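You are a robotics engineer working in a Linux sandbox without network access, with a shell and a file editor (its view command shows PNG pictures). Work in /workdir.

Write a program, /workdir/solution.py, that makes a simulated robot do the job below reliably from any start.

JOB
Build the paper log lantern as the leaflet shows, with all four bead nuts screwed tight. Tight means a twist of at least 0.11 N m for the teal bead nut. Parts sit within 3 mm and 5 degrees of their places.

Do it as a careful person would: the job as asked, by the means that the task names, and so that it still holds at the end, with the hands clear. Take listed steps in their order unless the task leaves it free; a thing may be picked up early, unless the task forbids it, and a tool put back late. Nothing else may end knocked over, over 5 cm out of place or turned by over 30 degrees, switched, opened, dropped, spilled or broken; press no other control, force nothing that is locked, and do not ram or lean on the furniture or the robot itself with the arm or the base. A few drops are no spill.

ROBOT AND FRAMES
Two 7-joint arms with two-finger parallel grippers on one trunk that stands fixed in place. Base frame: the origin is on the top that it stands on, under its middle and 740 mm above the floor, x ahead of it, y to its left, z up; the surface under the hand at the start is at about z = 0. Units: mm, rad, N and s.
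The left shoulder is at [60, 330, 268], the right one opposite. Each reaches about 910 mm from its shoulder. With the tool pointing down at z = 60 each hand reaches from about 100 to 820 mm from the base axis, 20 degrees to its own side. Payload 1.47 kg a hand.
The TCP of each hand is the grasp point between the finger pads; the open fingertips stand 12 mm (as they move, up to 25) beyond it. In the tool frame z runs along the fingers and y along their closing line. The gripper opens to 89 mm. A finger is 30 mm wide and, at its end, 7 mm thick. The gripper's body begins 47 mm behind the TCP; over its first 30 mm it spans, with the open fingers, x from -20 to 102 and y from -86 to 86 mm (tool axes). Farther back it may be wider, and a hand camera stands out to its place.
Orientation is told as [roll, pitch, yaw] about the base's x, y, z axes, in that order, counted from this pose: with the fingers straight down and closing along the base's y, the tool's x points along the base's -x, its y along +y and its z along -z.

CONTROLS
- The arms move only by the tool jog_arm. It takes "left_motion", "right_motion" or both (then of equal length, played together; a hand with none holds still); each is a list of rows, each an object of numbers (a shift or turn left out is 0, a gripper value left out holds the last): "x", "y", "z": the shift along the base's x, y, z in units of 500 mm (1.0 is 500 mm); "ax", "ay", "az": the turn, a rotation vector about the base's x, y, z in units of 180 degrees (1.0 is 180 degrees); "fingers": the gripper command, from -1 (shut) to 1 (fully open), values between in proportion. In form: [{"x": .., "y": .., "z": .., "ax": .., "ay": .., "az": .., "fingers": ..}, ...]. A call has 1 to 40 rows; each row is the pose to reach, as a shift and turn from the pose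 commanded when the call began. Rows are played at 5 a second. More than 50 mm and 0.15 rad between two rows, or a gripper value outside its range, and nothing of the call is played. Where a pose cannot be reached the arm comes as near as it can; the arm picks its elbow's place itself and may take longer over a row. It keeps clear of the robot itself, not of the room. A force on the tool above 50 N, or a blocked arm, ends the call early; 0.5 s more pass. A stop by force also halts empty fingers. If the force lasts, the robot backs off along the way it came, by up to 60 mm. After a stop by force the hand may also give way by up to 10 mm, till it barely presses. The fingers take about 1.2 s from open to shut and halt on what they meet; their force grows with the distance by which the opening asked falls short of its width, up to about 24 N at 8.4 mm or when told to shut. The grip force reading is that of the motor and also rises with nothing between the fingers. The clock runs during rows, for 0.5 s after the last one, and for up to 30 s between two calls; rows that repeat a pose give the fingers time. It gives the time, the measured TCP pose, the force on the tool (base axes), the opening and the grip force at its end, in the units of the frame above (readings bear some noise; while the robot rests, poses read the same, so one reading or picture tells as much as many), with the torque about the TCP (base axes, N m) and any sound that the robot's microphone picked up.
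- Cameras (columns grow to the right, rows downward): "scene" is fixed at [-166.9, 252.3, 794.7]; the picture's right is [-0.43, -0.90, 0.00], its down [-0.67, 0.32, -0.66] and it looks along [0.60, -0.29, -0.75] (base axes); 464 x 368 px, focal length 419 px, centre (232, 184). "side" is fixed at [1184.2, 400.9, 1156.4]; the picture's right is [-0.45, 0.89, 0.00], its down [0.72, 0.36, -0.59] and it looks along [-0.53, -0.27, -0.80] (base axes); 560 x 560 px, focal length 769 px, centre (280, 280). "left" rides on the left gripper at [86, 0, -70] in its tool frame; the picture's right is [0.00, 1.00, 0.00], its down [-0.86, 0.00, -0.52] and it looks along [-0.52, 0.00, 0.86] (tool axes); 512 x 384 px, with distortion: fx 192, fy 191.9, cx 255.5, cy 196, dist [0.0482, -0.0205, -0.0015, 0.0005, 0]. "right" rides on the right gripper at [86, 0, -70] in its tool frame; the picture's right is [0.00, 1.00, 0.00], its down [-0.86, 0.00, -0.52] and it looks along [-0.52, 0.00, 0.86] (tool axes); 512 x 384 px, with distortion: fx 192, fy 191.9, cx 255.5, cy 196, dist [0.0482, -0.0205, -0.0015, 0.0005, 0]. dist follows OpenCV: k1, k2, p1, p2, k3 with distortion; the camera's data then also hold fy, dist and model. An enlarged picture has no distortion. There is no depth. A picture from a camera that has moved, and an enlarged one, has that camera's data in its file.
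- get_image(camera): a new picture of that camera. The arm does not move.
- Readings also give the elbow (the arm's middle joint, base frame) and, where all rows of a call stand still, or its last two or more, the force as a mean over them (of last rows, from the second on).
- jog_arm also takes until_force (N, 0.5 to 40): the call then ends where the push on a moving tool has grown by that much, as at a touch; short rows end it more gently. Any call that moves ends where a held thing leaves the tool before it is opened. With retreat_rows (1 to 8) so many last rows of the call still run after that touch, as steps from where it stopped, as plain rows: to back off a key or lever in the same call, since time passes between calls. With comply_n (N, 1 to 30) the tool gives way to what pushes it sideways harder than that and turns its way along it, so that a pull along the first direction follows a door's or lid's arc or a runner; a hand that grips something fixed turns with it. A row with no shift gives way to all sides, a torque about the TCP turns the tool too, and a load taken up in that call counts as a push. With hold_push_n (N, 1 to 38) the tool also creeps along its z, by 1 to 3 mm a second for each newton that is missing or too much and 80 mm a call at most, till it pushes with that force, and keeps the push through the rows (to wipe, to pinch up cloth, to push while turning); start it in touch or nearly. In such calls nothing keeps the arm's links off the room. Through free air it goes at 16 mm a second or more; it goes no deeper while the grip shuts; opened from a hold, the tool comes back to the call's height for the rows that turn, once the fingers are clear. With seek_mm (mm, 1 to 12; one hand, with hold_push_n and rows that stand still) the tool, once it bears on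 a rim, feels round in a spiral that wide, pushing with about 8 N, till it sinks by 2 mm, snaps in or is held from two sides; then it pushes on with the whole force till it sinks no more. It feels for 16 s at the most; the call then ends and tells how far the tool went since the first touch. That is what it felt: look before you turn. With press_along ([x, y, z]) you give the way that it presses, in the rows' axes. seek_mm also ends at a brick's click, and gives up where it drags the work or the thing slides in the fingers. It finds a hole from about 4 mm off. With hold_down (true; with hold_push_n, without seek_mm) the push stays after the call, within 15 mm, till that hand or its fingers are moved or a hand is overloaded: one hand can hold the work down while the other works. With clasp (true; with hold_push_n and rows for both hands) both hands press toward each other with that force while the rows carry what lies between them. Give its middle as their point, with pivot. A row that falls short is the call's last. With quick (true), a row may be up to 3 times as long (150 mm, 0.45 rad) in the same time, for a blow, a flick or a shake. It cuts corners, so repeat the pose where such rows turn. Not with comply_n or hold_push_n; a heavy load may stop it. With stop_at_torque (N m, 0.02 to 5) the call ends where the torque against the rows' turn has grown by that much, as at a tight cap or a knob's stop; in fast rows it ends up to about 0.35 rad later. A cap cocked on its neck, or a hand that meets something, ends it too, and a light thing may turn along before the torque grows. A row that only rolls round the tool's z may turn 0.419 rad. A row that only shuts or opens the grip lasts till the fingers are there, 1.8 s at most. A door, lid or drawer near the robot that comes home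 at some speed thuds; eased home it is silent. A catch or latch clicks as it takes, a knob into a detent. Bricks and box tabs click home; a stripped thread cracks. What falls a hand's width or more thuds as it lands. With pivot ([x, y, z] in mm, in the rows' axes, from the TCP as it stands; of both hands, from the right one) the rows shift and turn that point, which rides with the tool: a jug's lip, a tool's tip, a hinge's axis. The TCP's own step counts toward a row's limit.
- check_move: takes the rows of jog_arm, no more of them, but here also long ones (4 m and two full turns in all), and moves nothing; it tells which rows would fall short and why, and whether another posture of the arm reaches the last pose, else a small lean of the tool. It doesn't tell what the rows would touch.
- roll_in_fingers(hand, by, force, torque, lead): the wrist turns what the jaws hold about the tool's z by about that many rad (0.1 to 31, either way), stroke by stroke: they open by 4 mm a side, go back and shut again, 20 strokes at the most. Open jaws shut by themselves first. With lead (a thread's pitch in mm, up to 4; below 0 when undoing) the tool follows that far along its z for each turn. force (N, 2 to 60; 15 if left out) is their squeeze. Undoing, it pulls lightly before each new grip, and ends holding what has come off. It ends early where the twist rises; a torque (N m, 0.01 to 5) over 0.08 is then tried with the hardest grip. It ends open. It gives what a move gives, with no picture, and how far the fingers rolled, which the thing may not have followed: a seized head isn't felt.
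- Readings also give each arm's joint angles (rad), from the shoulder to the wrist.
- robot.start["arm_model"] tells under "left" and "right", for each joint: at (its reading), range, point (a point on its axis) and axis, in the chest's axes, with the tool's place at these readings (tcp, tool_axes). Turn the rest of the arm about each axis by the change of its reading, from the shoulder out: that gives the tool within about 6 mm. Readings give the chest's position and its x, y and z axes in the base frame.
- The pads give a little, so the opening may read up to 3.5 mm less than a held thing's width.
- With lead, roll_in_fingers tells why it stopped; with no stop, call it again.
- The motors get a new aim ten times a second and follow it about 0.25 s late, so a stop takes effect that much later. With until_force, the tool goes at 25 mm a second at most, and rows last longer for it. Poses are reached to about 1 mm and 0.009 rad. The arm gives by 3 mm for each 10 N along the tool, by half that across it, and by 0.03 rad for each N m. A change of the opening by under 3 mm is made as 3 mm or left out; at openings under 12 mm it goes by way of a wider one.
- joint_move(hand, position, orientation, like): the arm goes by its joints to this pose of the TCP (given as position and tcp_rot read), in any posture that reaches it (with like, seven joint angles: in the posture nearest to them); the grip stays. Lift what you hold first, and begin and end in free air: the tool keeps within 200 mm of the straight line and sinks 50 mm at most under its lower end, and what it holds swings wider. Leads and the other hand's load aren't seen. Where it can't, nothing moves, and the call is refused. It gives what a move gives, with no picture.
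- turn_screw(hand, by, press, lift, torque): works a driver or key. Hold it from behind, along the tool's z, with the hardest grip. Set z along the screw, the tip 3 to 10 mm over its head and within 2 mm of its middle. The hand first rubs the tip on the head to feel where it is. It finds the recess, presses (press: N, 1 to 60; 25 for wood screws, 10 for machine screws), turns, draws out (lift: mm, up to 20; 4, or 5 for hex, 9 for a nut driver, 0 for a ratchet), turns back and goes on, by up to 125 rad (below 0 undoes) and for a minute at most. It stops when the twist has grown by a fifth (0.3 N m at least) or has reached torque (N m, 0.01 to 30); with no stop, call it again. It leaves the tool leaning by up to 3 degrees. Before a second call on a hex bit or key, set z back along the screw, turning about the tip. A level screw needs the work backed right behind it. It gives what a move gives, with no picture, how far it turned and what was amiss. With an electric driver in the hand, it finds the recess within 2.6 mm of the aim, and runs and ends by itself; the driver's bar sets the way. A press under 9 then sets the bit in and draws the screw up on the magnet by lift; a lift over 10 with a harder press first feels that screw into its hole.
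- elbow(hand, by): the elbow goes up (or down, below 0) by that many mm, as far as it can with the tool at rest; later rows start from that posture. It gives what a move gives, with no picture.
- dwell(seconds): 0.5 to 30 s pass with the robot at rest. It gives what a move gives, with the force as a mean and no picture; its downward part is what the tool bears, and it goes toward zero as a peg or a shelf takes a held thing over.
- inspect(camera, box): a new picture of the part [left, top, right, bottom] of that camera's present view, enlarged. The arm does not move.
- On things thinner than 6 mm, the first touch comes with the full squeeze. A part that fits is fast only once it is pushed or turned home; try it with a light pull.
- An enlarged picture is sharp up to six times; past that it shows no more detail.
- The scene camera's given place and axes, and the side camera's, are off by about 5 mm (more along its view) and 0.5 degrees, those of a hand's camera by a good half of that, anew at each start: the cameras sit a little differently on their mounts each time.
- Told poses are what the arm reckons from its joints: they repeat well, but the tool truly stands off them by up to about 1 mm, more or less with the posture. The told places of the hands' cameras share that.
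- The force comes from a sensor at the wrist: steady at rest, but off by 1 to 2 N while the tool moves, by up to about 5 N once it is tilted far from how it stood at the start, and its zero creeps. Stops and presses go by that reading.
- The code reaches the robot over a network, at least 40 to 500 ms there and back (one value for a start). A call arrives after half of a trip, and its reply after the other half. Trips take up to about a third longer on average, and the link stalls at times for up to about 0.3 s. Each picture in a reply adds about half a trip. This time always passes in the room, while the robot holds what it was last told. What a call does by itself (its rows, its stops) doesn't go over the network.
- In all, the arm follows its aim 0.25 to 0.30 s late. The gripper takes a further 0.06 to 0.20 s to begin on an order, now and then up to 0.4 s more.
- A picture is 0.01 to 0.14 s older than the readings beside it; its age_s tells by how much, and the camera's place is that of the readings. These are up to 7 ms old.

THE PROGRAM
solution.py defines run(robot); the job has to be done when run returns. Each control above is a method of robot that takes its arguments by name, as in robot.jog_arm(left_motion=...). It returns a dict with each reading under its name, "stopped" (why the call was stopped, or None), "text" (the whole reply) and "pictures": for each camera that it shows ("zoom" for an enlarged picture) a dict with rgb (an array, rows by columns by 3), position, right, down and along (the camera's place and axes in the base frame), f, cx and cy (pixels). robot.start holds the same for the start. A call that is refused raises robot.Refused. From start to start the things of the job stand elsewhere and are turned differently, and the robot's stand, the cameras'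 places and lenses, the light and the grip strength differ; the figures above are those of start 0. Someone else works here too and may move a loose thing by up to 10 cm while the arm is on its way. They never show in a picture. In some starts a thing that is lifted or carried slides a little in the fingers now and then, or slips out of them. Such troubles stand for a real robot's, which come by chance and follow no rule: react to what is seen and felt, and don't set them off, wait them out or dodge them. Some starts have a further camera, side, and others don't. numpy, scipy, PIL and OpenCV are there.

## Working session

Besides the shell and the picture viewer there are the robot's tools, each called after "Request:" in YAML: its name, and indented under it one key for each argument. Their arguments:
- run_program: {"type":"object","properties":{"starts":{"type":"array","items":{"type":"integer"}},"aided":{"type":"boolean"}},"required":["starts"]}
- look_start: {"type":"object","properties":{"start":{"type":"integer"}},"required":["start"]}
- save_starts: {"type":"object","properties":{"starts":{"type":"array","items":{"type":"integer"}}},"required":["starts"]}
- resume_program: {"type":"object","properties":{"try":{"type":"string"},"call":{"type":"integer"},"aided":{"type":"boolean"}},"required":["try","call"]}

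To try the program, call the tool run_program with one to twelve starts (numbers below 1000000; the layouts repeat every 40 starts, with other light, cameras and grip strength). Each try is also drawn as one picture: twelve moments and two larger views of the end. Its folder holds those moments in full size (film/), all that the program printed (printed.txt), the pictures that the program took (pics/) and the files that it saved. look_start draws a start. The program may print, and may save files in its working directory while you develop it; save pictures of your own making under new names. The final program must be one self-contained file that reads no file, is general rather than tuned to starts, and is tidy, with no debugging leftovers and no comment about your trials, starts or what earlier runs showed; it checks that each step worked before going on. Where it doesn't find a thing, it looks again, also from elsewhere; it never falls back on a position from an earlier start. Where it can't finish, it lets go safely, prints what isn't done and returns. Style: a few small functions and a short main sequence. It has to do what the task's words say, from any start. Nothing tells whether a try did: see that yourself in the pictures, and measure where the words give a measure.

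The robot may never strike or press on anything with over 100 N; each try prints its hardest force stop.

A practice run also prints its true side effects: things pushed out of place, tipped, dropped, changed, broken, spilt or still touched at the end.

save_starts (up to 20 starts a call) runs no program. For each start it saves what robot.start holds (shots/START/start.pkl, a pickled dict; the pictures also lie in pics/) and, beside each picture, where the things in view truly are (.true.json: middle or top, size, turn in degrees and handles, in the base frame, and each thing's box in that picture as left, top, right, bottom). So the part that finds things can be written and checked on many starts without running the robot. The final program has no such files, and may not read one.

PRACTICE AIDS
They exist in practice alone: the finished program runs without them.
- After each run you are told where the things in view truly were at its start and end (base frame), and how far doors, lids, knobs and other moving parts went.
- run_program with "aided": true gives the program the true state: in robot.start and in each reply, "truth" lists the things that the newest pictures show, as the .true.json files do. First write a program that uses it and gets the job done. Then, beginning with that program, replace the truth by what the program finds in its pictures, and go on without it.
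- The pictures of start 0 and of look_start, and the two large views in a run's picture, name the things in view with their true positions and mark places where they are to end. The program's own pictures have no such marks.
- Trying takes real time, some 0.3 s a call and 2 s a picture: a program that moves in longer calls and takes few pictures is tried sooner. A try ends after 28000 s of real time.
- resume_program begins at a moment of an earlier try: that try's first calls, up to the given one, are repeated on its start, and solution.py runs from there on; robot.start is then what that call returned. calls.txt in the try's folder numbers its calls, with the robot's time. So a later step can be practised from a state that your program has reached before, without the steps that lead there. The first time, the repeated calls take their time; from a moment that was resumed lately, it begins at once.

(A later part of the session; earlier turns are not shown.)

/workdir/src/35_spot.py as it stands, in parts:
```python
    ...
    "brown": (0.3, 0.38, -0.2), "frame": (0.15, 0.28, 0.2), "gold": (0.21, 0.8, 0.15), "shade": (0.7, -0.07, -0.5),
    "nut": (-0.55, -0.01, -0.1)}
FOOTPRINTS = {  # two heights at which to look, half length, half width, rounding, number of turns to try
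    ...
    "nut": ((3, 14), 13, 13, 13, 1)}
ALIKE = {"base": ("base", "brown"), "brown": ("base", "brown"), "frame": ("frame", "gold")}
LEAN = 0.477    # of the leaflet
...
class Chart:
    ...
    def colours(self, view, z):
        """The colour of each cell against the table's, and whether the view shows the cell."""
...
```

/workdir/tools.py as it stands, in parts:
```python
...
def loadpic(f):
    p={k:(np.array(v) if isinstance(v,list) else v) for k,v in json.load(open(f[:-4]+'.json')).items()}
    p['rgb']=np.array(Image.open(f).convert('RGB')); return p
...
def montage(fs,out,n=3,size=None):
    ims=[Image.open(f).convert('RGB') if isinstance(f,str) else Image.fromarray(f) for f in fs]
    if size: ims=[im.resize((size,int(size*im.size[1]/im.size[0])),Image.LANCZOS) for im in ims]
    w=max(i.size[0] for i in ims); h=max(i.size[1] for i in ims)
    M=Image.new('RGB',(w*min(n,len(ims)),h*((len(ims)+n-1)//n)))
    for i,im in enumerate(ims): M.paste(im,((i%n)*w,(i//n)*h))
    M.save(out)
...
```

```bash
cd /workdir; cat src/80_work.py trace.py exp1.py build.sh fitsheet.py tools.py dbg.py
```

```text
# ---------------------------------------------------------------- handling parts

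STEPS = [Part("light", flat(0, 0, PLATE)), Part("shade", flat(0, 0, PLATE))] + \
        [Part(("gold", "brown")[layer % 2], flat(0, 0, PLATE + layer * LOG, layer % 2 * np.pi / 2) @ flat(0, side))
         for layer in range(4) for side in (PITCH, -PITCH)] + \
        [Part("frame", flat(0, 0, PLATE + 4 * LOG))] + \
        [Part("nut", flat(x, y, PLATE + 4 * LOG + FRAME)) for x, y in CORNERS]
SHADE_TOP = PLATE + 60
UPRIGHT = (0.0,)


def check_grip(arm):
    if not -5 < arm.opening - GRIPS[arm.held.kind][0] < 2.5:
        raise Trouble(f"the {NAMES[arm.held.kind]} is not in the fingers")


def pick(bench, arm, part, tilts):
    """Take a part from the table."""
    bench.rest(bench.other(arm))
    arm.fingers(open_width(part.kind))
    for looks in range(4):
        plan = bench.plan_grip(arm, part, tilts)
        if not plan:
            raise Trouble(f"the {NAMES[part.kind]} is out of this hand's reach")
        if looks and np.abs(plan[2] - arm.q).max() < 0.15:
            break
        bench.travel(arm, plan[2])
        part = glance(bench, arm, part)
    G = plan[1]
    arm.move(backed(part.T @ G, 70))
    measure(bench, arm, part)
    arm.move(backed(part.T @ G, 40))
    arm.move(part.T @ G, 4.0, until_force=5)
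    arm.fingers(GRIPS[part.kind][0] - (4 if part.kind == "shade" else 10))
    bench.loose.remove(part)
    arm.held = Part(part.kind, inv(G) if part.kind in OBLONG else inv(G) @ flat(0, 0, 0, yaw_of(G)))
    check_grip(arm)
    arm.move(backed(arm.aim, HIGH), 15.0)
    check_grip(arm)


def free_places(bench, kind, arms):
    """Clear places on the table that suit the reach of these arms, the best first."""
    places = apply(bench.leaflet, block(np.arange(-450, 451, 25), np.arange(-550, -70, 25), [0]))
    size = np.hypot(*FOOTPRINTS[kind][1:3])
    others = [b for part in bench.parts() for b in bulk(part.kind, part.T)] + MAST
    room = np.min([clearance(np.c_[places[:, :2], np.full((len(places), 2), (z, size))][:, None], others)
                   for z in (8, 90)], 0)
    strain = sum(np.maximum(0, np.abs(np.linalg.norm(places[:, :2] - arm.chain.shoulder[:2], axis=1) - 470) - 120)
                 for arm in arms)
    scores = np.where(room > (-25 if kind in OBLONG else 10), np.minimum(room, 30) - 0.2 * strain, -np.inf)
    return [places[k] for k in np.argsort(-scores)[:40] if scores[k] > -np.inf]


def set_down(bench, arm, takers):
    """Put the held part on a clear place from which one of the takers can lift it with an upright hand."""
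    kind, hand = arm.held.kind, hand_balls(open_width(arm.held.kind))
    load = np.vstack([hand, carried(arm.held.T, part_balls(kind) + (0, 0, 12, 10))])
    for taker in takers:
        for x, y, _ in free_places(bench, kind, {arm, taker}):
            places = np.array([flat(x, y, 0, yaw) for yaw in np.arange(12) * np.pi / 6])
            plan = bench.choose(arm, places @ inv(arm.held.T), load, bench.obstacles())
            part = plan and Part(kind, places[plan[1]])
            if plan and bench.plan_grip(taker, part, UPRIGHT):
                bench.travel(arm, plan[2])
                check_grip(arm)
                goal = part.T @ inv(arm.held.T)
                arm.move(backed(goal, 25))
                arm.jog(goal, 2.5, until_force=3)
                arm.fingers(open_width(kind))
                arm.held, part.trust = None, 1.0
                bench.loose.append(part)
                arm.move(backed(arm.aim, HIGH), 15.0)
                return
    raise Trouble(f"there is no place to put the {NAMES[kind]} down")


def release_height(step):
    """Where a part is let go: in its seat, or on its rods where the fingers don't fit beside the shade."""
    return {"gold": SHADE_TOP + 1, "brown": SHADE_TOP + 1, "nut": ROD_TOP - 2}.get(step.kind, step.T[2, 3] + 0.3)


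def plan_place(bench, arm, step, held):
    """The best way to bring a held part to its place: score, the part's pose on the base, the posture to start from."""
    turns = 2 if step.kind in OBLONG else 24
    places = np.array([shifted(step.T, z=release_height(step) - step.T[2, 3]) @ flat(0, 0, 0, 2 * np.pi * k / turns)
                       for k in range(turns)])
    found = bench.choose(arm, bench.base.T @ places @ inv(held), hand_balls(GRIPS[step.kind][0] + 8), bench.obstacles(),
                         rise=HIGH - places[0, 2, 3])
    return found and (found[0], places[found[1]], found[2])


def fetch(bench, step):
    """Get a part for a step into a hand that can fit it; one that lies awkwardly is first put down elsewhere."""
    builders = [arm for arm in bench.arms if plan_place(bench, arm, step, inv(grasps(step.kind, UPRIGHT)[0]))]
    if not builders:
        raise Trouble("no hand reaches the base")
    for arms, tilts in ((builders, UPRIGHT), (bench.arms, TILTS), (builders, UPRIGHT)):
        plans = [(plan[0] + 2 * (np.abs(arm.q - arm.resting)[:6].max() > 0.1) + (arm in builders), arm, part)
                 for part in bench.trusted() if part.kind == step.kind
                 for arm in arms for plan in [bench.plan_grip(arm, part, tilts)] if plan]
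        if plans:
            _, arm, part = max(plans, key=lambda plan: plan[0])
            LOG_("FETCH", step.kind, arm.name, part.T[:2, 3], len(tilts))
            pick(bench, arm, part, tilts)
            if tilts is UPRIGHT:
                return arm
            set_down(bench, arm, sorted(builders, key=lambda builder: builder is not arm))
    raise Trouble(f"no hand reaches a {NAMES[step.kind]}")


def place(bench, arm, step):
    plan = plan_place(bench, arm, step, arm.held.T)
    if not plan:
        raise Trouble("the base is out of reach")
    _, local, q = plan
    bench.travel(arm, q)
    check_grip(arm)

    def goal(height):
        return bench.base.T @ shifted(local, z=height - local[2, 3]) @ inv(arm.held.T)

    if step.kind in ("gold", "brown"):
        arm.move(bench.base.T @ shifted(local, *(np.array([0, 0, 125]) - local[:3, 3])) @ inv(arm.held.T))
    measure(bench, arm, bench.base)
    measure_held(arm)
    entry = {"light": PLATE + 4, "shade": PLATE + 35}.get(step.kind, ROD_TOP)
    arm.move(goal(ROD_TOP + 10))
    arm.move(goal(entry + 5), rest=1)
    ok = arm.jog(goal(local[2, 3]), 1.5, until_force=4)
    LOG_("   seat", step.kind, ok, (arm.tool @ arm.held.T)[2, 3] - local[2, 3])
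    return local


def let_go(bench, arm, step):
    arm.fingers(GRIPS[step.kind][0] + 8)
    arm.held = None
    arm.move(shifted(arm.aim, z=195 - arm.aim[2, 3]), 10.0)
    bench.built.append(step)


def find_room(bench):
    views = [wide_view(bench, camera, picture) for camera, picture in bench.robot.start["pictures"].items()]
    bench.leaflet, score = spot_leaflet(views, Chart((350, 0), 700, 8))
    chart = Chart(apply(bench.leaflet, np.array([[0, -260, 0]]))[0], 600, 4)
    for view in views:
        note(bench, view, chart, 0.5)
    for arm in bench.arms:
        arm.resting = bench.rest_posture(arm)
    survey(bench)
    bench.base = max((part for part in bench.loose if part.kind == "base"), key=lambda part: part.trust)
    bench.loose = [part for part in bench.loose if part.kind != "base"]


import os
def LOG_(*a):
    with open("trace.txt", "a") as f:
        print(*a, file=f)


def TRACE(arm, control, arguments, reply):
    n = arm.name
    rows = arguments.get(n + "_motion")
    what = f"{len(rows)} rows to {np.round([rows[-1].get(k, 0) * 500 for k in 'xyz'], 1)} f={rows[-1].get('fingers')}" if rows else ""
    opts = {k: v for k, v in arguments.items() if not k.endswith("_motion") and k not in ("hand", "like", "position", "orientation")}
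    extra = {k: v for k, v in reply.items() if not k.startswith(("left_", "right_", "chest", "time_s", "stopped", "text", "pict", "truth", "left joints", "right joints"))}
    LOG_(f"  [{reply.get('time_s')}] {n[0]} {control} {what} {opts or ''} -> {reply.get('stopped') or ''} p={reply.get(n + '_position')} r={reply.get(n + '_tcp_rot')} F={reply.get(n + '_contact_force')} M={reply.get(n + '_moment')} w={reply.get(n + '_grip_width')}/{reply.get(n + '_finger_force')} {extra or ''}")


SHOWN = [0]
def SHOW(tag, view, part, T, share):
    SHOWN[0] += 1
    d = inv(part.T) @ T
    LOG_(f"  #{SHOWN[0]} {tag} {part.kind} share={share:.2f} at {T[:3, 3].round(1)} yaw={np.degrees(yaw_of(T)):.1f} moved {d[:3, 3].round(2)} {np.degrees(Rotation.from_matrix(d[:3, :3]).as_rotvec()).round(1)}")
    im = view.rgb.copy()
    for u in edge_profiles(view, part.pieces, T, 1.)[2]:
        cv2.circle(im, tuple(int(v) for v in u.round()), 1, (255, 0, 255), -1)
    os.makedirs("fits", exist_ok=True)
    cv2.imwrite(f"fits/{SHOWN[0]:03d}_{tag}_{part.kind}.jpg", im[..., ::-1])
import pickle
def run(robot):
    bench = Bench(robot)
    find_room(bench)
    LOG_([(p.kind, p.T[:2, 3].round().tolist(), round(p.trust, 2)) for p in bench.loose])
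    for arm in bench.arms[::-1]:
        calibrate(bench, arm)
    for step in STEPS[:12]:
        for attempt in range(2):
            try:
                arm = fetch(bench, step); break
            except Trouble as e:
                print(e)
        place(bench, arm, step)
        if step.kind == "nut": break
        let_go(bench, arm, step)
        view = arm.look(np.vstack(bench.base.clouds))
    pickle.dump((bench.leaflet, bench.base.T, [a.mount for a in bench.arms], [(p.kind, p.T) for p in bench.loose], arm.name, arm.held.T), open("state.pkl", "wb"))
#!/bin/bash
# development build: sources + tracing + an optional experiment that overrides run
cd /workdir; cat src/*.py trace.py $1 > solution.py; python -m py_compile solution.py
import sys,glob
from tools import *
run=sorted(glob.glob(f'runs/{sys.argv[1]}*'))[-1]
fs=sorted(glob.glob(run+'/fits/*.jpg'))
sel=[f for f in fs if int(f.split('/')[-1][:3]) in eval(sys.argv[2])]
ims=[]
size=int(sys.argv[4]) if len(sys.argv)>4 else 520
for f in sel:
    im=cv2.imread(f)[...,::-1]; k=size/max(im.shape[:2]); im=cv2.resize(im,None,fx=k,fy=k,interpolation=cv2.INTER_AREA).copy()
    cv2.putText(im,f.split('/')[-1][:-4],(3,14),0,.5,(255,255,0),1); ims.append(im)
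montage(ims,'pics/m.png',int(sys.argv[3]) if len(sys.argv)>3 else 3)
import pickle, json, glob, numpy as np
def load(i):
    s=pickle.load(open(f'/workdir/shots/{i}/start.pkl','rb'))
    th={}
    for f in glob.glob(f'/workdir/shots/{i}/pics/*.true.json'):
        for t in json.load(open(f))['things']:
            th[(t['name'],tuple(t['centre']))]=t
    return s,list(th.values())
import cv2
def project(p,P):
    P=np.asarray(P,float); d=P-p['position']
    x=d@p['right']; y=d@p['down']; z=d@p['along']
    z=np.where(z>1,z,np.nan)
    x=x/z;y=y/z
    if 'dist' in p:
        k1,k2,p1,p2,k3=p['dist']; r2=x*x+y*y
        k=1+k1*r2+k2*r2*r2+k3*r2**3
        k=np.where(r2<3.2,k,np.nan)
        x,y=x*k+2*p1*x*y+p2*(r2+2*x*x), y*k+p1*(r2+2*y*y)+2*p2*x*y
    return np.stack([p['f']*x+p['cx'],p.get('fy',p['f'])*y+p['cy']],-1)
def topdown(p,z=0,x0=-200,x1=1000,y0=-750,y1=750,res=3):
    X,Y=np.meshgrid(np.arange(x1,x0,-res),np.arange(y1,y0,-res),indexing='ij')
    uv=project(p,np.stack([X,Y,0*X+z],-1)).astype(np.float32)
    uv=np.nan_to_num(uv,nan=-10)
    return cv2.remap(p['rgb'],uv[...,0]-.5,uv[...,1]-.5,cv2.INTER_LINEAR)
from PIL import Image
def loadpic(f):
    p={k:(np.array(v) if isinstance(v,list) else v) for k,v in json.load(open(f[:-4]+'.json')).items()}
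    p['rgb']=np.array(Image.open(f).convert('RGB')); return p
def ray(p,uv):
    uv=np.asarray(uv,float)
    x=(uv[...,0]-p['cx'])/p['f']; y=(uv[...,1]-p['cy'])/p.get('fy',p['f'])
    if 'dist' in p:
        q=cv2.undistortPoints(np.stack([x,y],-1).reshape(-1,1,2),np.eye(3),np.array(p['dist'],float)).reshape(uv.shape); x,y=q[...,0],q[...,1]
    return x[...,None]*p['right']+y[...,None]*p['down']+p['along']
def onplane(p,uv,z=0):
    d=ray(p,uv); return p['position']+d*((z-p['position'][2])/d[...,2])[...,None]
def montage(fs,out,n=3,size=None):
    ims=[Image.open(f).convert('RGB') if isinstance(f,str) else Image.fromarray(f) for f in fs]
    if size: ims=[im.resize((size,int(size*im.size[1]/im.size[0])),Image.LANCZOS) for im in ims]
    w=max(i.size[0] for i in ims); h=max(i.size[1] for i in ims)
    M=Image.new('RGB',(w*min(n,len(ims)),h*((len(ims)+n-1)//n)))
    for i,im in enumerate(ims): M.paste(im,((i%n)*w,(i//n)*h))
    M.save(out)
def grid_on(p,O,a,b,ra,rb,res=.25,step=10):
    A,B=np.meshgrid(np.arange(ra[0],ra[1],res),np.arange(rb[0],rb[1],res))
    uv=np.nan_to_num(project(p,O+A[...,None]*a+B[...,None]*b),nan=-9).astype(np.float32)
    im=cv2.remap(p['rgb'],uv[...,0]-.5,uv[...,1]-.5,cv2.INTER_LINEAR)
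    im=(255*(im/255.)**.6).astype(np.uint8)
    for t in range(int(np.ceil(ra[0]/step))*step,ra[1],step):
        u=int((t-ra[0])/res); im[:,u]=im[:,u]*.6+np.array([100,0,0]); cv2.putText(im,str(t),(u+1,10),0,.3,(0,0,255))
    for t in range(int(np.ceil(rb[0]/step))*step,rb[1],step):
        u=int((t-rb[0])/res); im[u]=im[u]*.6+np.array([100,0,0]); cv2.putText(im,str(t),(0,u-1),0,.3,(0,0,255))
    return im
KIND={"lantern base":"base","battery tea light":"light","red card shade":"shade","gold paper log":"gold","brown paper log":"brown","lantern top frame":"frame","teal bead nut":"nut"}
import glob,sys
def src(*names):
    g={}
    exec(compile(''.join(open(f).read() for f in sorted(glob.glob('/workdir/src/*.py')) if not names or f.split('/')[-1][:2] in names),'sol','exec'),g)
    return g
def draw(g,view,pieces,T,others=(),k=2,im=None):
    import cv2,numpy as np
    if im is None: im=cv2.resize(view.rgb,None,fx=k,fy=k,interpolation=cv2.INTER_CUBIC)
    pts,nr,uv,sc,st=g['edge_profiles'](view,pieces,T,others,1.)
    for u in uv: cv2.circle(im,tuple(int(v) for v in ((u+.5)*k-.5).round()),1,(255,0,255),-1)
    return im
```

```bash
cd /workdir; cat runs/012_start12/trace.txt | cut -c1-260 | tail -50; ls runs/012_start12/pics | tail -12; cat runs/012_start12/printed.txt | tail -20
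```

```text
  [43.3] l joint_move   ->  p=[496.4, 614.0, 419.7] r=[0.002, 0.004, -0.167] F=[0.4, 0.1, -0.2] M=[-0.01, 0.05, 0.01] w=88.8/0.1 
  [49.1] r joint_move   ->  p=[438.8, -324.0, 420.6] r=[-0.002, 0.0, -3.135] F=[0.2, 0.1, 0.3] M=[0.0, 0.03, -0.01] w=88.8/0.1 
  [52.8] r joint_move   ->  p=[491.6, -41.5, 419.5] r=[0.003, 0.003, 1.332] F=[0.0, -0.1, 0.2] M=[0.03, 0.01, -0.01] w=88.8/0.2 
  [59.8] l joint_move   ->  p=[260.0, 655.9, 419.9] r=[0.003, -0.002, -2.119] F=[0.2, 0.6, -0.1] M=[-0.09, 0.04, 0.01] w=88.8/0.1 
  [67.7] r joint_move   ->  p=[259.9, 4.3, 420.2] r=[0.0, 0.0, -2.112] F=[0.2, 0.1, 0.0] M=[0.0, 0.04, -0.01] w=88.8/0.0 
[('frame', [446.0, -108.0], 1.0), ('shade', [546.0, -156.0], 1.0), ('gold', [546.0, 116.0], 1.0), ('gold', [690.0, 168.0], 1.0), ('gold', [674.0, 20.0], 1.0), ('gold', [690.0, -204.0], 1.0), ('brown', [174.0, 72.0], 1.0), ('brown', [258.0, 112.0], 1.0), ('brow
  [73.2] l joint_move   ->  p=[-65.2, 602.3, 419.8] r=[0.0, -0.002, -1.14] F=[0.5, 0.4, -0.2] M=[-0.06, 0.07, 0.0] w=88.8/0.1 
  [77.2] r joint_move   ->  p=[402.4, 148.7, 165.3] r=[-0.003, 0.0, 0.393] F=[0.2, 0.0, 0.2] M=[0.01, 0.02, -0.01] w=88.8/0.0 
  #1 locate base share=0.70 at [410.  151.4  -0. ] yaw=50.4 moved [ 7.59 -4.3  -0.  ] [-0.  -0.  -2.1]
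  [82.1] r joint_move   ->  p=[402.4, 148.2, 164.8] r=[-0.002, 0.0, -2.225] F=[0.2, 0.2, -0.1] M=[-0.02, 0.04, 0.0] w=88.8/0.1 
  #2 locate base share=0.66 at [405.5 154.   -0. ] yaw=50.2 moved [-0.9   5.11 -0.  ] [-0.   0.  -0.2]
  [86.9] r joint_move   ->  p=[402.3, 148.3, 164.7] r=[-0.002, -0.002, 1.437] F=[0.3, 0.1, 0.1] M=[0.0, 0.05, 0.0] w=88.8/0.1 
  #3 locate base share=0.71 at [410.7 154.1  -0. ] yaw=50.1 moved [ 3.4  -3.93 -0.  ] [ 0.  -0.  -0.2]
  [92.2] r joint_move   ->  p=[439.7, -330.4, 420.2] r=[0.0, -0.002, 3.142] F=[0.2, 0.0, 0.1] M=[0.03, 0.03, 0.0] w=88.8/0.1 
  [93.8] r joint_move   ->  p=[280.0, -330.4, 419.8] r=[0.0, 0.0, 3.142] F=[0.1, 0.2, 0.3] M=[-0.01, 0.03, 0.0] w=88.8/0.0 
  [95.9] l joint_move   ->  p=[199.0, 654.8, 338.2] r=[-0.002, -0.007, -2.828] F=[0.1, 0.4, 0.0] M=[-0.08, 0.01, 0.0] w=88.8/0.1 
  [98.7] l joint_move   ->  p=[420.4, 461.9, 252.5] r=[0.002, -0.002, 1.775] F=[-0.3, 0.1, 0.1] M=[-0.03, -0.06, -0.01] w=88.8/0.0 
  [100.7] l joint_move   ->  p=[406.7, 153.4, 164.6] r=[-0.002, 0.002, 0.092] F=[-0.4, 0.3, 0.1] M=[-0.06, -0.06, 0.0] w=88.8/0.0 
  #4 locate base share=0.85 at [406.1 148.9  -0. ] yaw=50.4 moved [-4.83 -1.29 -0.  ] [0. 0. 0.]
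  [106.3] l joint_move   ->  p=[407.6, 153.7, 165.0] r=[0.002, 0.002, 2.711] F=[0.4, 0.6, 0.1] M=[-0.09, 0.05, 0.01] w=88.8/0.1 
  #5 locate base share=0.85 at [410.5 156.5   0. ] yaw=50.4 moved [8.75 1.44 0.  ] [ 0.  -0.  -0.1]
  [111.1] l joint_move   ->  p=[408.1, 153.2, 164.6] r=[0.004, 0.0, -0.955] F=[0.3, 0.3, 0.0] M=[-0.04, 0.05, 0.0] w=88.8/0.1 
  #6 locate base share=0.83 at [403.  151.8  -0. ] yaw=50.3 moved [-8.45  2.76 -0.  ] [-0.  0. -0.]
FETCH light left [302.  -4.] 1
  [114.5] l jog_arm 2 rows to [0. 0. 0.] f=None  ->  p=[408.1, 153.2, 164.6] r=[0.004, 0.0, -0.956] F=[0.3, 0.3, 0.0] M=[-0.04, 0.04, 0.0] w=50.0/0.0 
  [117.1] l joint_move   ->  p=[302.3, -2.9, 180.8] r=[-0.002, -0.002, -1.571] F=[0.1, 0.3, -0.2] M=[-0.05, 0.01, 0.0] w=50.0/0.2 
  [120.9] l jog_arm 4 rows to [  3.  -3. -80.] f=None  ->  p=[305.8, -6.8, 100.6] r=[-0.002, -0.002, -1.571] F=[0.4, 0.4, 0.2] M=[-0.06, 0.05, 0.0] w=50.0/0.1 
  #7 locate light share=0.98 at [305.3  -5.5  -0. ] yaw=0.0 moved [ 0.28  1.51 -0.  ] [0. 0. 0.]
  [122.7] l jog_arm 2 rows to [  0.3   1.5 -30. ] f=None  ->  p=[305.7, -5.3, 71.2] r=[-0.004, 0.0, -1.571] F=[0.3, 0.1, 0.3] M=[-0.02, 0.04, 0.0] w=50.0/0.0 
  [125.7] l jog_arm 11 rows to [  0.   0. -40.] f=None {'until_force': 5} ->  p=[305.6, -5.9, 31.1] r=[-0.002, 0.0, -1.571] F=[0.2, 0.4, 0.0] M=[-0.04, 0.04, 0.01] w=50.0/0.1 
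  [127.6] l jog_arm 2 rows to [0. 0. 0.] f=None  ->  p=[305.6, -5.9, 31.4] r=[-0.002, -0.002, -1.571] F=[0.2, 0.5, 0.8] M=[-0.03, 0.04, 0.0] w=38.0/22.2 
  [130.6] l jog_arm 11 rows to [  0.   0. 150.] f=None  ->  p=[305.4, -5.3, 181.0] r=[-0.002, -0.002, -1.571] F=[0.0, 0.3, 0.0] M=[-0.04, -0.01, 0.0] w=38.0/22.8 
  [132.9] l joint_move   ->  p=[407.5, 153.6, 181.3] r=[-0.006, -0.002, -1.996] F=[0.3, 0.4, 0.2] M=[-0.06, 0.03, 0.02] w=38.0/22.7 
  #8 locate base share=0.83 at [407.1 153.1  -0. ] yaw=50.3 moved [-0.19  0.05 -0.  ] [ 0.   0.  -0.1]
  #9 held light share=0.93 at [406.6 152.4 149.6] yaw=65.6 moved [-1.43  0.15 -1.27] [-0.3 -0.4  0. ]
  [135.3] l jog_arm 2 rows to [  0.8   1.3 -43.7] f=None  ->  p=[408.5, 154.4, 137.2] r=[-0.003, -0.005, -2.005] F=[0.3, 0.0, -0.4] M=[0.01, 0.04, 0.0] w=38.0/22.9 
  [137.2] l jog_arm 5 rows to [  0.   0. -82.] f=None  ->  p=[408.4, 154.2, 55.1] r=[-0.003, -0.005, -2.005] F=[0.4, 0.5, 0.0] M=[-0.07, 0.06, 0.01] w=38.0/22.6 
  [139.2] l jog_arm 6 rows to [ 0.   0.  -8.7] f=None {'until_force': 4} ->  p=[408.0, 153.4, 47.8] r=[-0.003, -0.005, -2.007] F=[-0.6, -0.9, 1.0] M=[-0.14, 0.11, 0.0] w=38.0/23.0 
   seat light True 1.754682923945598
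  [140.7] l jog_arm 2 rows to [0. 0. 0.] f=None  ->  p=[408.0, 154.4, 46.3] r=[-0.004, -0.007, -2.005] F=[0.5, 0.5, 0.2] M=[-0.08, 0.06, 0.01] w=46.8/0.0 
  [144.5] l jog_arm 15 rows to [  0.   0. 149.] f=None  ->  p=[408.1, 154.5, 195.8] r=[-0.004, -0.007, -2.005] F=[0.2, 0.3, 0.2] M=[-0.05, 0.03, 0.0] w=46.8/0.1 
FETCH shade left [ 546. -156.] 1
  [147.3] l jog_arm 2 rows to [0. 0. 0.] f=None  ->  p=[408.1, 154.4, 195.4] r=[-0.006, -0.007, -2.005] F=[0.2, 0.4, 0.2] M=[-0.05, 0.03, -0.01] w=68.8/0.1 
  [150.4] l joint_move   ->  p=[546.1, -156.3, 199.9] r=[0.0, -0.002, -2.354] F=[0.1, 0.3, -0.1] M=[-0.05, 0.02, 0.0] w=68.8/0.0 
FETCH shade right [ 552. -159.] 1
  [154.6] l joint_move   ->  p=[642.9, 412.2, 333.8] r=[-0.003, 0.005, -1.958] F=[0.3, 0.1, 0.3] M=[-0.04, 0.05, 0.0] w=68.8/0.0 
  [156.7] l joint_move   ->  p=[274.7, 724.9, 411.5] r=[-0.011, 0.006, -1.548] F=[0.7, 0.3, -0.2] M=[-0.04, 0.1, 0.03] w=68.8/0.0 
  [158.9] l joint_move   ->  p=[-64.8, 602.0, 420.4] r=[0.0, -0.002, -1.143] F=[0.2, 0.3, -0.3] M=[-0.03, 0.05, 0.0] w=68.8/0.1 
  [160.7] r jog_arm 2 rows to [0. 0. 0.] f=None  ->  p=[280.2, -330.1, 419.4] r=[0.0, -0.002, 3.141] F=[0.2, 0.2, 0.4] M=[-0.03, 0.03, -0.01] w=68.0/0.1 
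  [163.9] r joint_move   ->  p=[551.9, -159.7, 199.9] r=[0.0, -0.002, -2.878] F=[0.4, 0.0, 0.2] M=[0.0, 0.05, -0.01] w=68.0/0.0 
056_zoom.json
056_zoom.png
063_zoom.json
063_zoom.png
064_zoom.json
064_zoom.png
072_zoom.json
072_zoom.png
075_left.json
075_left.png
083_right.json
083_right.png
calibration right base 0.86558516801854 [ 2.57  2.23 -3.87] [ 0.33 -0.01 -0.12]
calibration left base 0.8344907407407407 [3.89 1.06 0.65] [-0.08  0.11 -0.01]
the shade is out of this hand's reach
the shade is gone from its place
Traceback (most recent call last):
  File "solution.py", line 1134, in run
    place(bench, arm, step)
    ~~~~~^^^^^^^^^^^^^^^^^^
  File "solution.py", line 1054, in place
    plan = plan_place(bench, arm, step, arm.held.T)
                                        ^^^^^^^^^^
AttributeError: 'NoneType' object has no attribute 'T'
```

View /workdir/start0/pics/000_side.png

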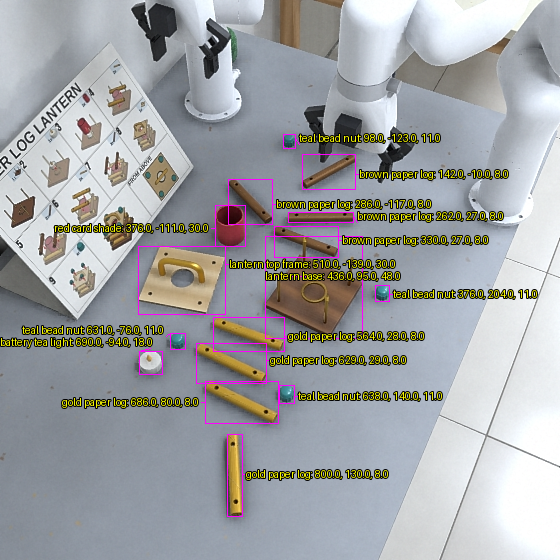

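```bash
cd /workdir; python -c "
from tools import *
montage(['runs/012_start12/pics/075_left.png','runs/012_start12/pics/083_right.png'],'pics/m.png',2)"; ls runs; ls runs/00*/pics | head -40
```

```text
003_start0
004_start37
005_start0
006_start0
007_start0
008_start12
009_start12
010_start12
011_start12
012_start12
runs/003_start0/pics:
000_left.json
000_left.png
000_right.json
000_right.png
000_scene.json
000_scene.png
000_side.json
000_side.png
001_zoom.json
001_zoom.png
002_zoom.json
002_zoom.png
003_zoom.json
003_zoom.png
004_zoom.json
004_zoom.png
005_zoom.json
005_zoom.png
006_zoom.json
006_zoom.png
007_zoom.json
007_zoom.png
008_zoom.json
008_zoom.png
009_zoom.json
009_zoom.png
010_zoom.json
010_zoom.png
011_zoom.json
011_zoom.png
012_zoom.json
012_zoom.png

runs/004_start37/pics:
000_left.json
000_left.png
000_right.json
000_right.png
000_scene.json
```

View /workdir/pics/m.png

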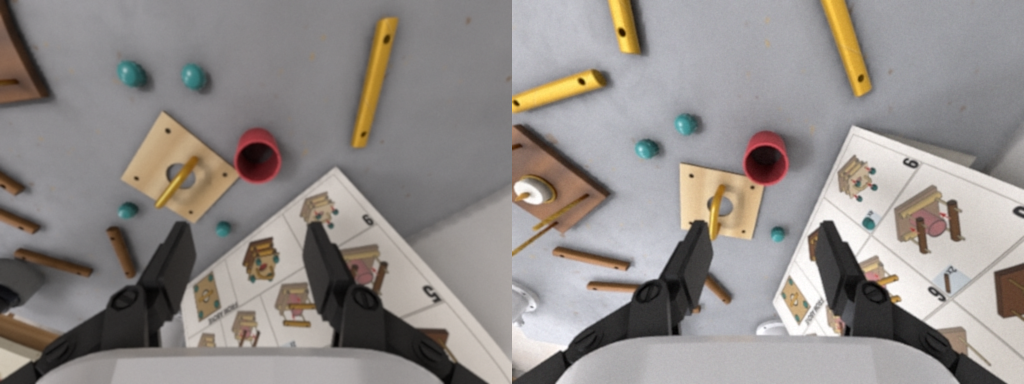

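```bash
cd /workdir; cat > t1.py <<'E'
from tools import *; from dbg import src
g=src()
for f in ['075_left','083_right']:
    v=g['View'](loadpic(f'runs/012_start12/pics/{f}.png'))
    ch=g['Chart']((552,-159),210,3)
    print([(T[:2,3],s) for T,s in g['spot'](v,'shade',ch,0.2)])
    for z in (3,57):
        c,seen=ch.colours(v,z)
        print(z,c[70,60:82:2].round(2).tolist())
E
python t1.py
```

```text
[(array([ 549., -153.]), np.float32(0.7307))]
3 [[1.0199999809265137, 0.009999999776482582, -1.0800000429153442], [0.7900000214576721, 0.09000000357627869, -1.5099999904632568], [0.4699999988079071, 0.07999999821186066, -1.6200000047683716], [0.550000011920929, 0.07000000029802322, -1.4800000190734863], [0.5699999928474426, 0.009999999776482582, -1.350000023841858], [0.6000000238418579, -0.03999999910593033, -1.2699999809265137], [0.6800000071525574, 0.009999999776482582, -1.3600000143051147], [0.8199999928474426, -0.05000000074505806, 0.09000000357627869], [0.8199999928474426, -0.05000000074505806, 0.019999999552965164], [0.41999998688697815, -0.009999999776482582, -0.17000000178813934], [0.009999999776482582, -0.009999999776482582, -0.20000000298023224]]
57 [[0.3100000023841858, -0.029999999329447746, 0.1899999976158142], [1.059999942779541, -0.07999999821186066, -0.27000001072883606], [1.0399999618530273, -0.07000000029802322, -0.6000000238418579], [1.0499999523162842, -0.07999999821186066, -0.7200000286102295], [1.149999976158142, -0.09000000357627869, -0.7699999809265137], [0.8500000238418579, -0.07000000029802322, -0.8399999737739563], [0.3700000047683716, -0.019999999552965164, -0.8600000143051147], [0.3100000023841858, -0.009999999776482582, -0.8299999833106995], [0.6200000047683716, -0.03999999910593033, -0.6399999856948853], [0.7300000190734863, -0.03999999910593033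, 0.12999999523162842], [0.05000000074505806, 0.019999999552965164, -0.44999998807907104]]
[(array([ 552., -156.]), np.float32(0.5076076))]
3 [[1.100000023841858, -0.07999999821186066, -1.1100000143051147], [1.1200000047683716, -0.03999999910593033, -1.3300000429153442], [0.550000011920929, -0.07000000029802322, -1.600000023841858], [0.5099999904632568, -0.05999999865889549, -1.5399999618530273], [0.47999998927116394, 0.029999999329447746, -1.4800000190734863], [0.38999998569488525, 0.029999999329447746, -1.399999976158142], [0.9900000095367432, -0.14000000059604645, -1.3300000429153442], [0.8100000023841858, -0.05999999865889549, 0.1899999976158142], [0.7799999713897705, -0.009999999776482582, -0.07999999821186066], [0.7400000095367432, -0.05000000074505806, -0.25], [0.05999999865889549, -0.0, -0.23999999463558197]]
57 [[0.15000000596046448, 0.23999999463558197, 0.2800000011920929], [0.699999988079071, 0.03999999910593033, 0.07999999821186066], [0.9800000190734863, -0.029999999329447746, -0.5400000214576721], [0.9900000095367432, -0.009999999776482582, -0.8600000143051147], [1.059999942779541, -0.029999999329447746, -1.159999966621399], [1.0499999523162842, -0.05000000074505806, -1.5], [0.47999998927116394, -0.019999999552965164, -1.590000033378601], [0.36000001430511475, 0.029999999329447746, -1.4199999570846558], [0.46000000834465027, -0.009999999776482582, -1.399999976158142], [0.8399999737739563, -0.07999999821186066, -0.11999999731779099], [0.7900000214576721, -0.029999999329447746, -0.10999999940395355]]
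```

```bash
cd /workdir; python - <<'E'
import re
s=open('src/35_spot.py').read()
s=s.replace('''"nut": (-0.55, -0.01, -0.1)}''','''"inside": (0.5, 0, -1.4), "nut": (-0.55, -0.01, -0.1)}''')
s=s.replace('''"frame": ("frame", "gold")}''','''"frame": ("frame", "gold"),
         "shade": ("shade", "inside")}''')
open('src/35_spot.py','w').write(s)
E
python t1.py | grep array; ./build.sh exp1.py
```

```text
[(array([ 549., -156.]), np.float32(0.9075703))]
[(array([ 552., -156.]), np.float32(0.9341338))]
```

Request:
run_program:
  starts: [12]

```text
start 12: the program ran to its end; ended at 525 s after 269 calls; force stops 0; side effects: ln nut is still touched; picture: runs/013_start12/film.png
truly, at the start (base frame, mm): lantern base middle [407.0, 153.0, 48.0], turned -40.0 degrees; battery tea light middle [305.0, -6.0, 18.0], turned 3.0 degrees; red card shade middle [552.0, -160.0, 30.0], turned -89.0 degrees; gold paper log middle [698.0, 161.0, 8.0], turned -58.0 degrees; gold paper log middle [695.0, -206.0, 8.0], turned -132.0 degrees; brown paper log middle [109.0, -46.0, 8.0], turned -74.0 degrees; brown paper log middle [252.0, 111.0, 8.0], turned -96.0 degrees; gold paper log middle [554.0, 104.0, 8.0], turned 118.0 degrees; gold paper log middle [681.0, 23.0, 8.0], turned -169.0 degrees; brown paper log middle [225.0, -126.0, 8.0], turned 41.0 degrees; brown paper log middle [169.0, 69.0, 8.0], turned -82.0 degrees; lantern top frame middle [440.0, -110.0, 30.0], turned 3.0 degrees; teal bead nut middle [559.0, -50.0, 11.0], turned 150.0 degrees; teal bead nut middle [511.0, 0.0, 11.0], turned -27.0 degrees; teal bead nut middle [408.0, -221.0, 11.0], turned 87.0 degrees; teal bead nut middle [329.0, -85.0, 11.0], turned 177.0 degrees
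truly, at the end (base frame, mm): lantern base middle [409.0, 153.0, 48.0], turned -40.0 degrees; battery tea light middle [409.0, 153.0, 32.0], turned -23.0 degrees; red card shade middle [409.0, 153.0, 44.0], turned -54.0 degrees; gold paper log middle [444.0, 122.0, 22.0], turned -129.0 degrees; gold paper log middle [445.0, 122.0, 54.0], turned -130.0 degrees; brown paper log middle [438.0, 189.0, 38.0], turned -40.0 degrees; brown paper log middle [378.0, 117.0, 70.0], turned -40.0 degrees; gold paper log middle [372.0, 182.0, 22.0], turned 50.0 degrees; gold paper log middle [373.0, 183.0, 54.0], turned -130.0 degrees; brown paper log middle [378.0, 117.0, 38.0], turned 140.0 degrees; brown paper log middle [439.0, 188.0, 70.0], turned -40.0 degrees; lantern top frame middle [408.0, 153.0, 108.0], turned 50.0 degrees; teal bead nut middle [559.0, -50.0, 11.0], turned 150.0 degrees; teal bead nut middle [403.0, 219.0, 103.0], turned 23.0 degrees; teal bead nut middle [408.0, -221.0, 11.0], turned 87.0 degrees; teal bead nut middle [329.0, -85.0, 11.0], turned 177.0 degrees
calibration right base 0.8506944444444444 [ 2.55  2.25 -3.77] [ 0.29  0.01 -0.09]
calibration left base 0.84375 [3.92 1.17 0.64] [-0.03  0.15 -0.04]
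the shade is out of this hand's reach
```

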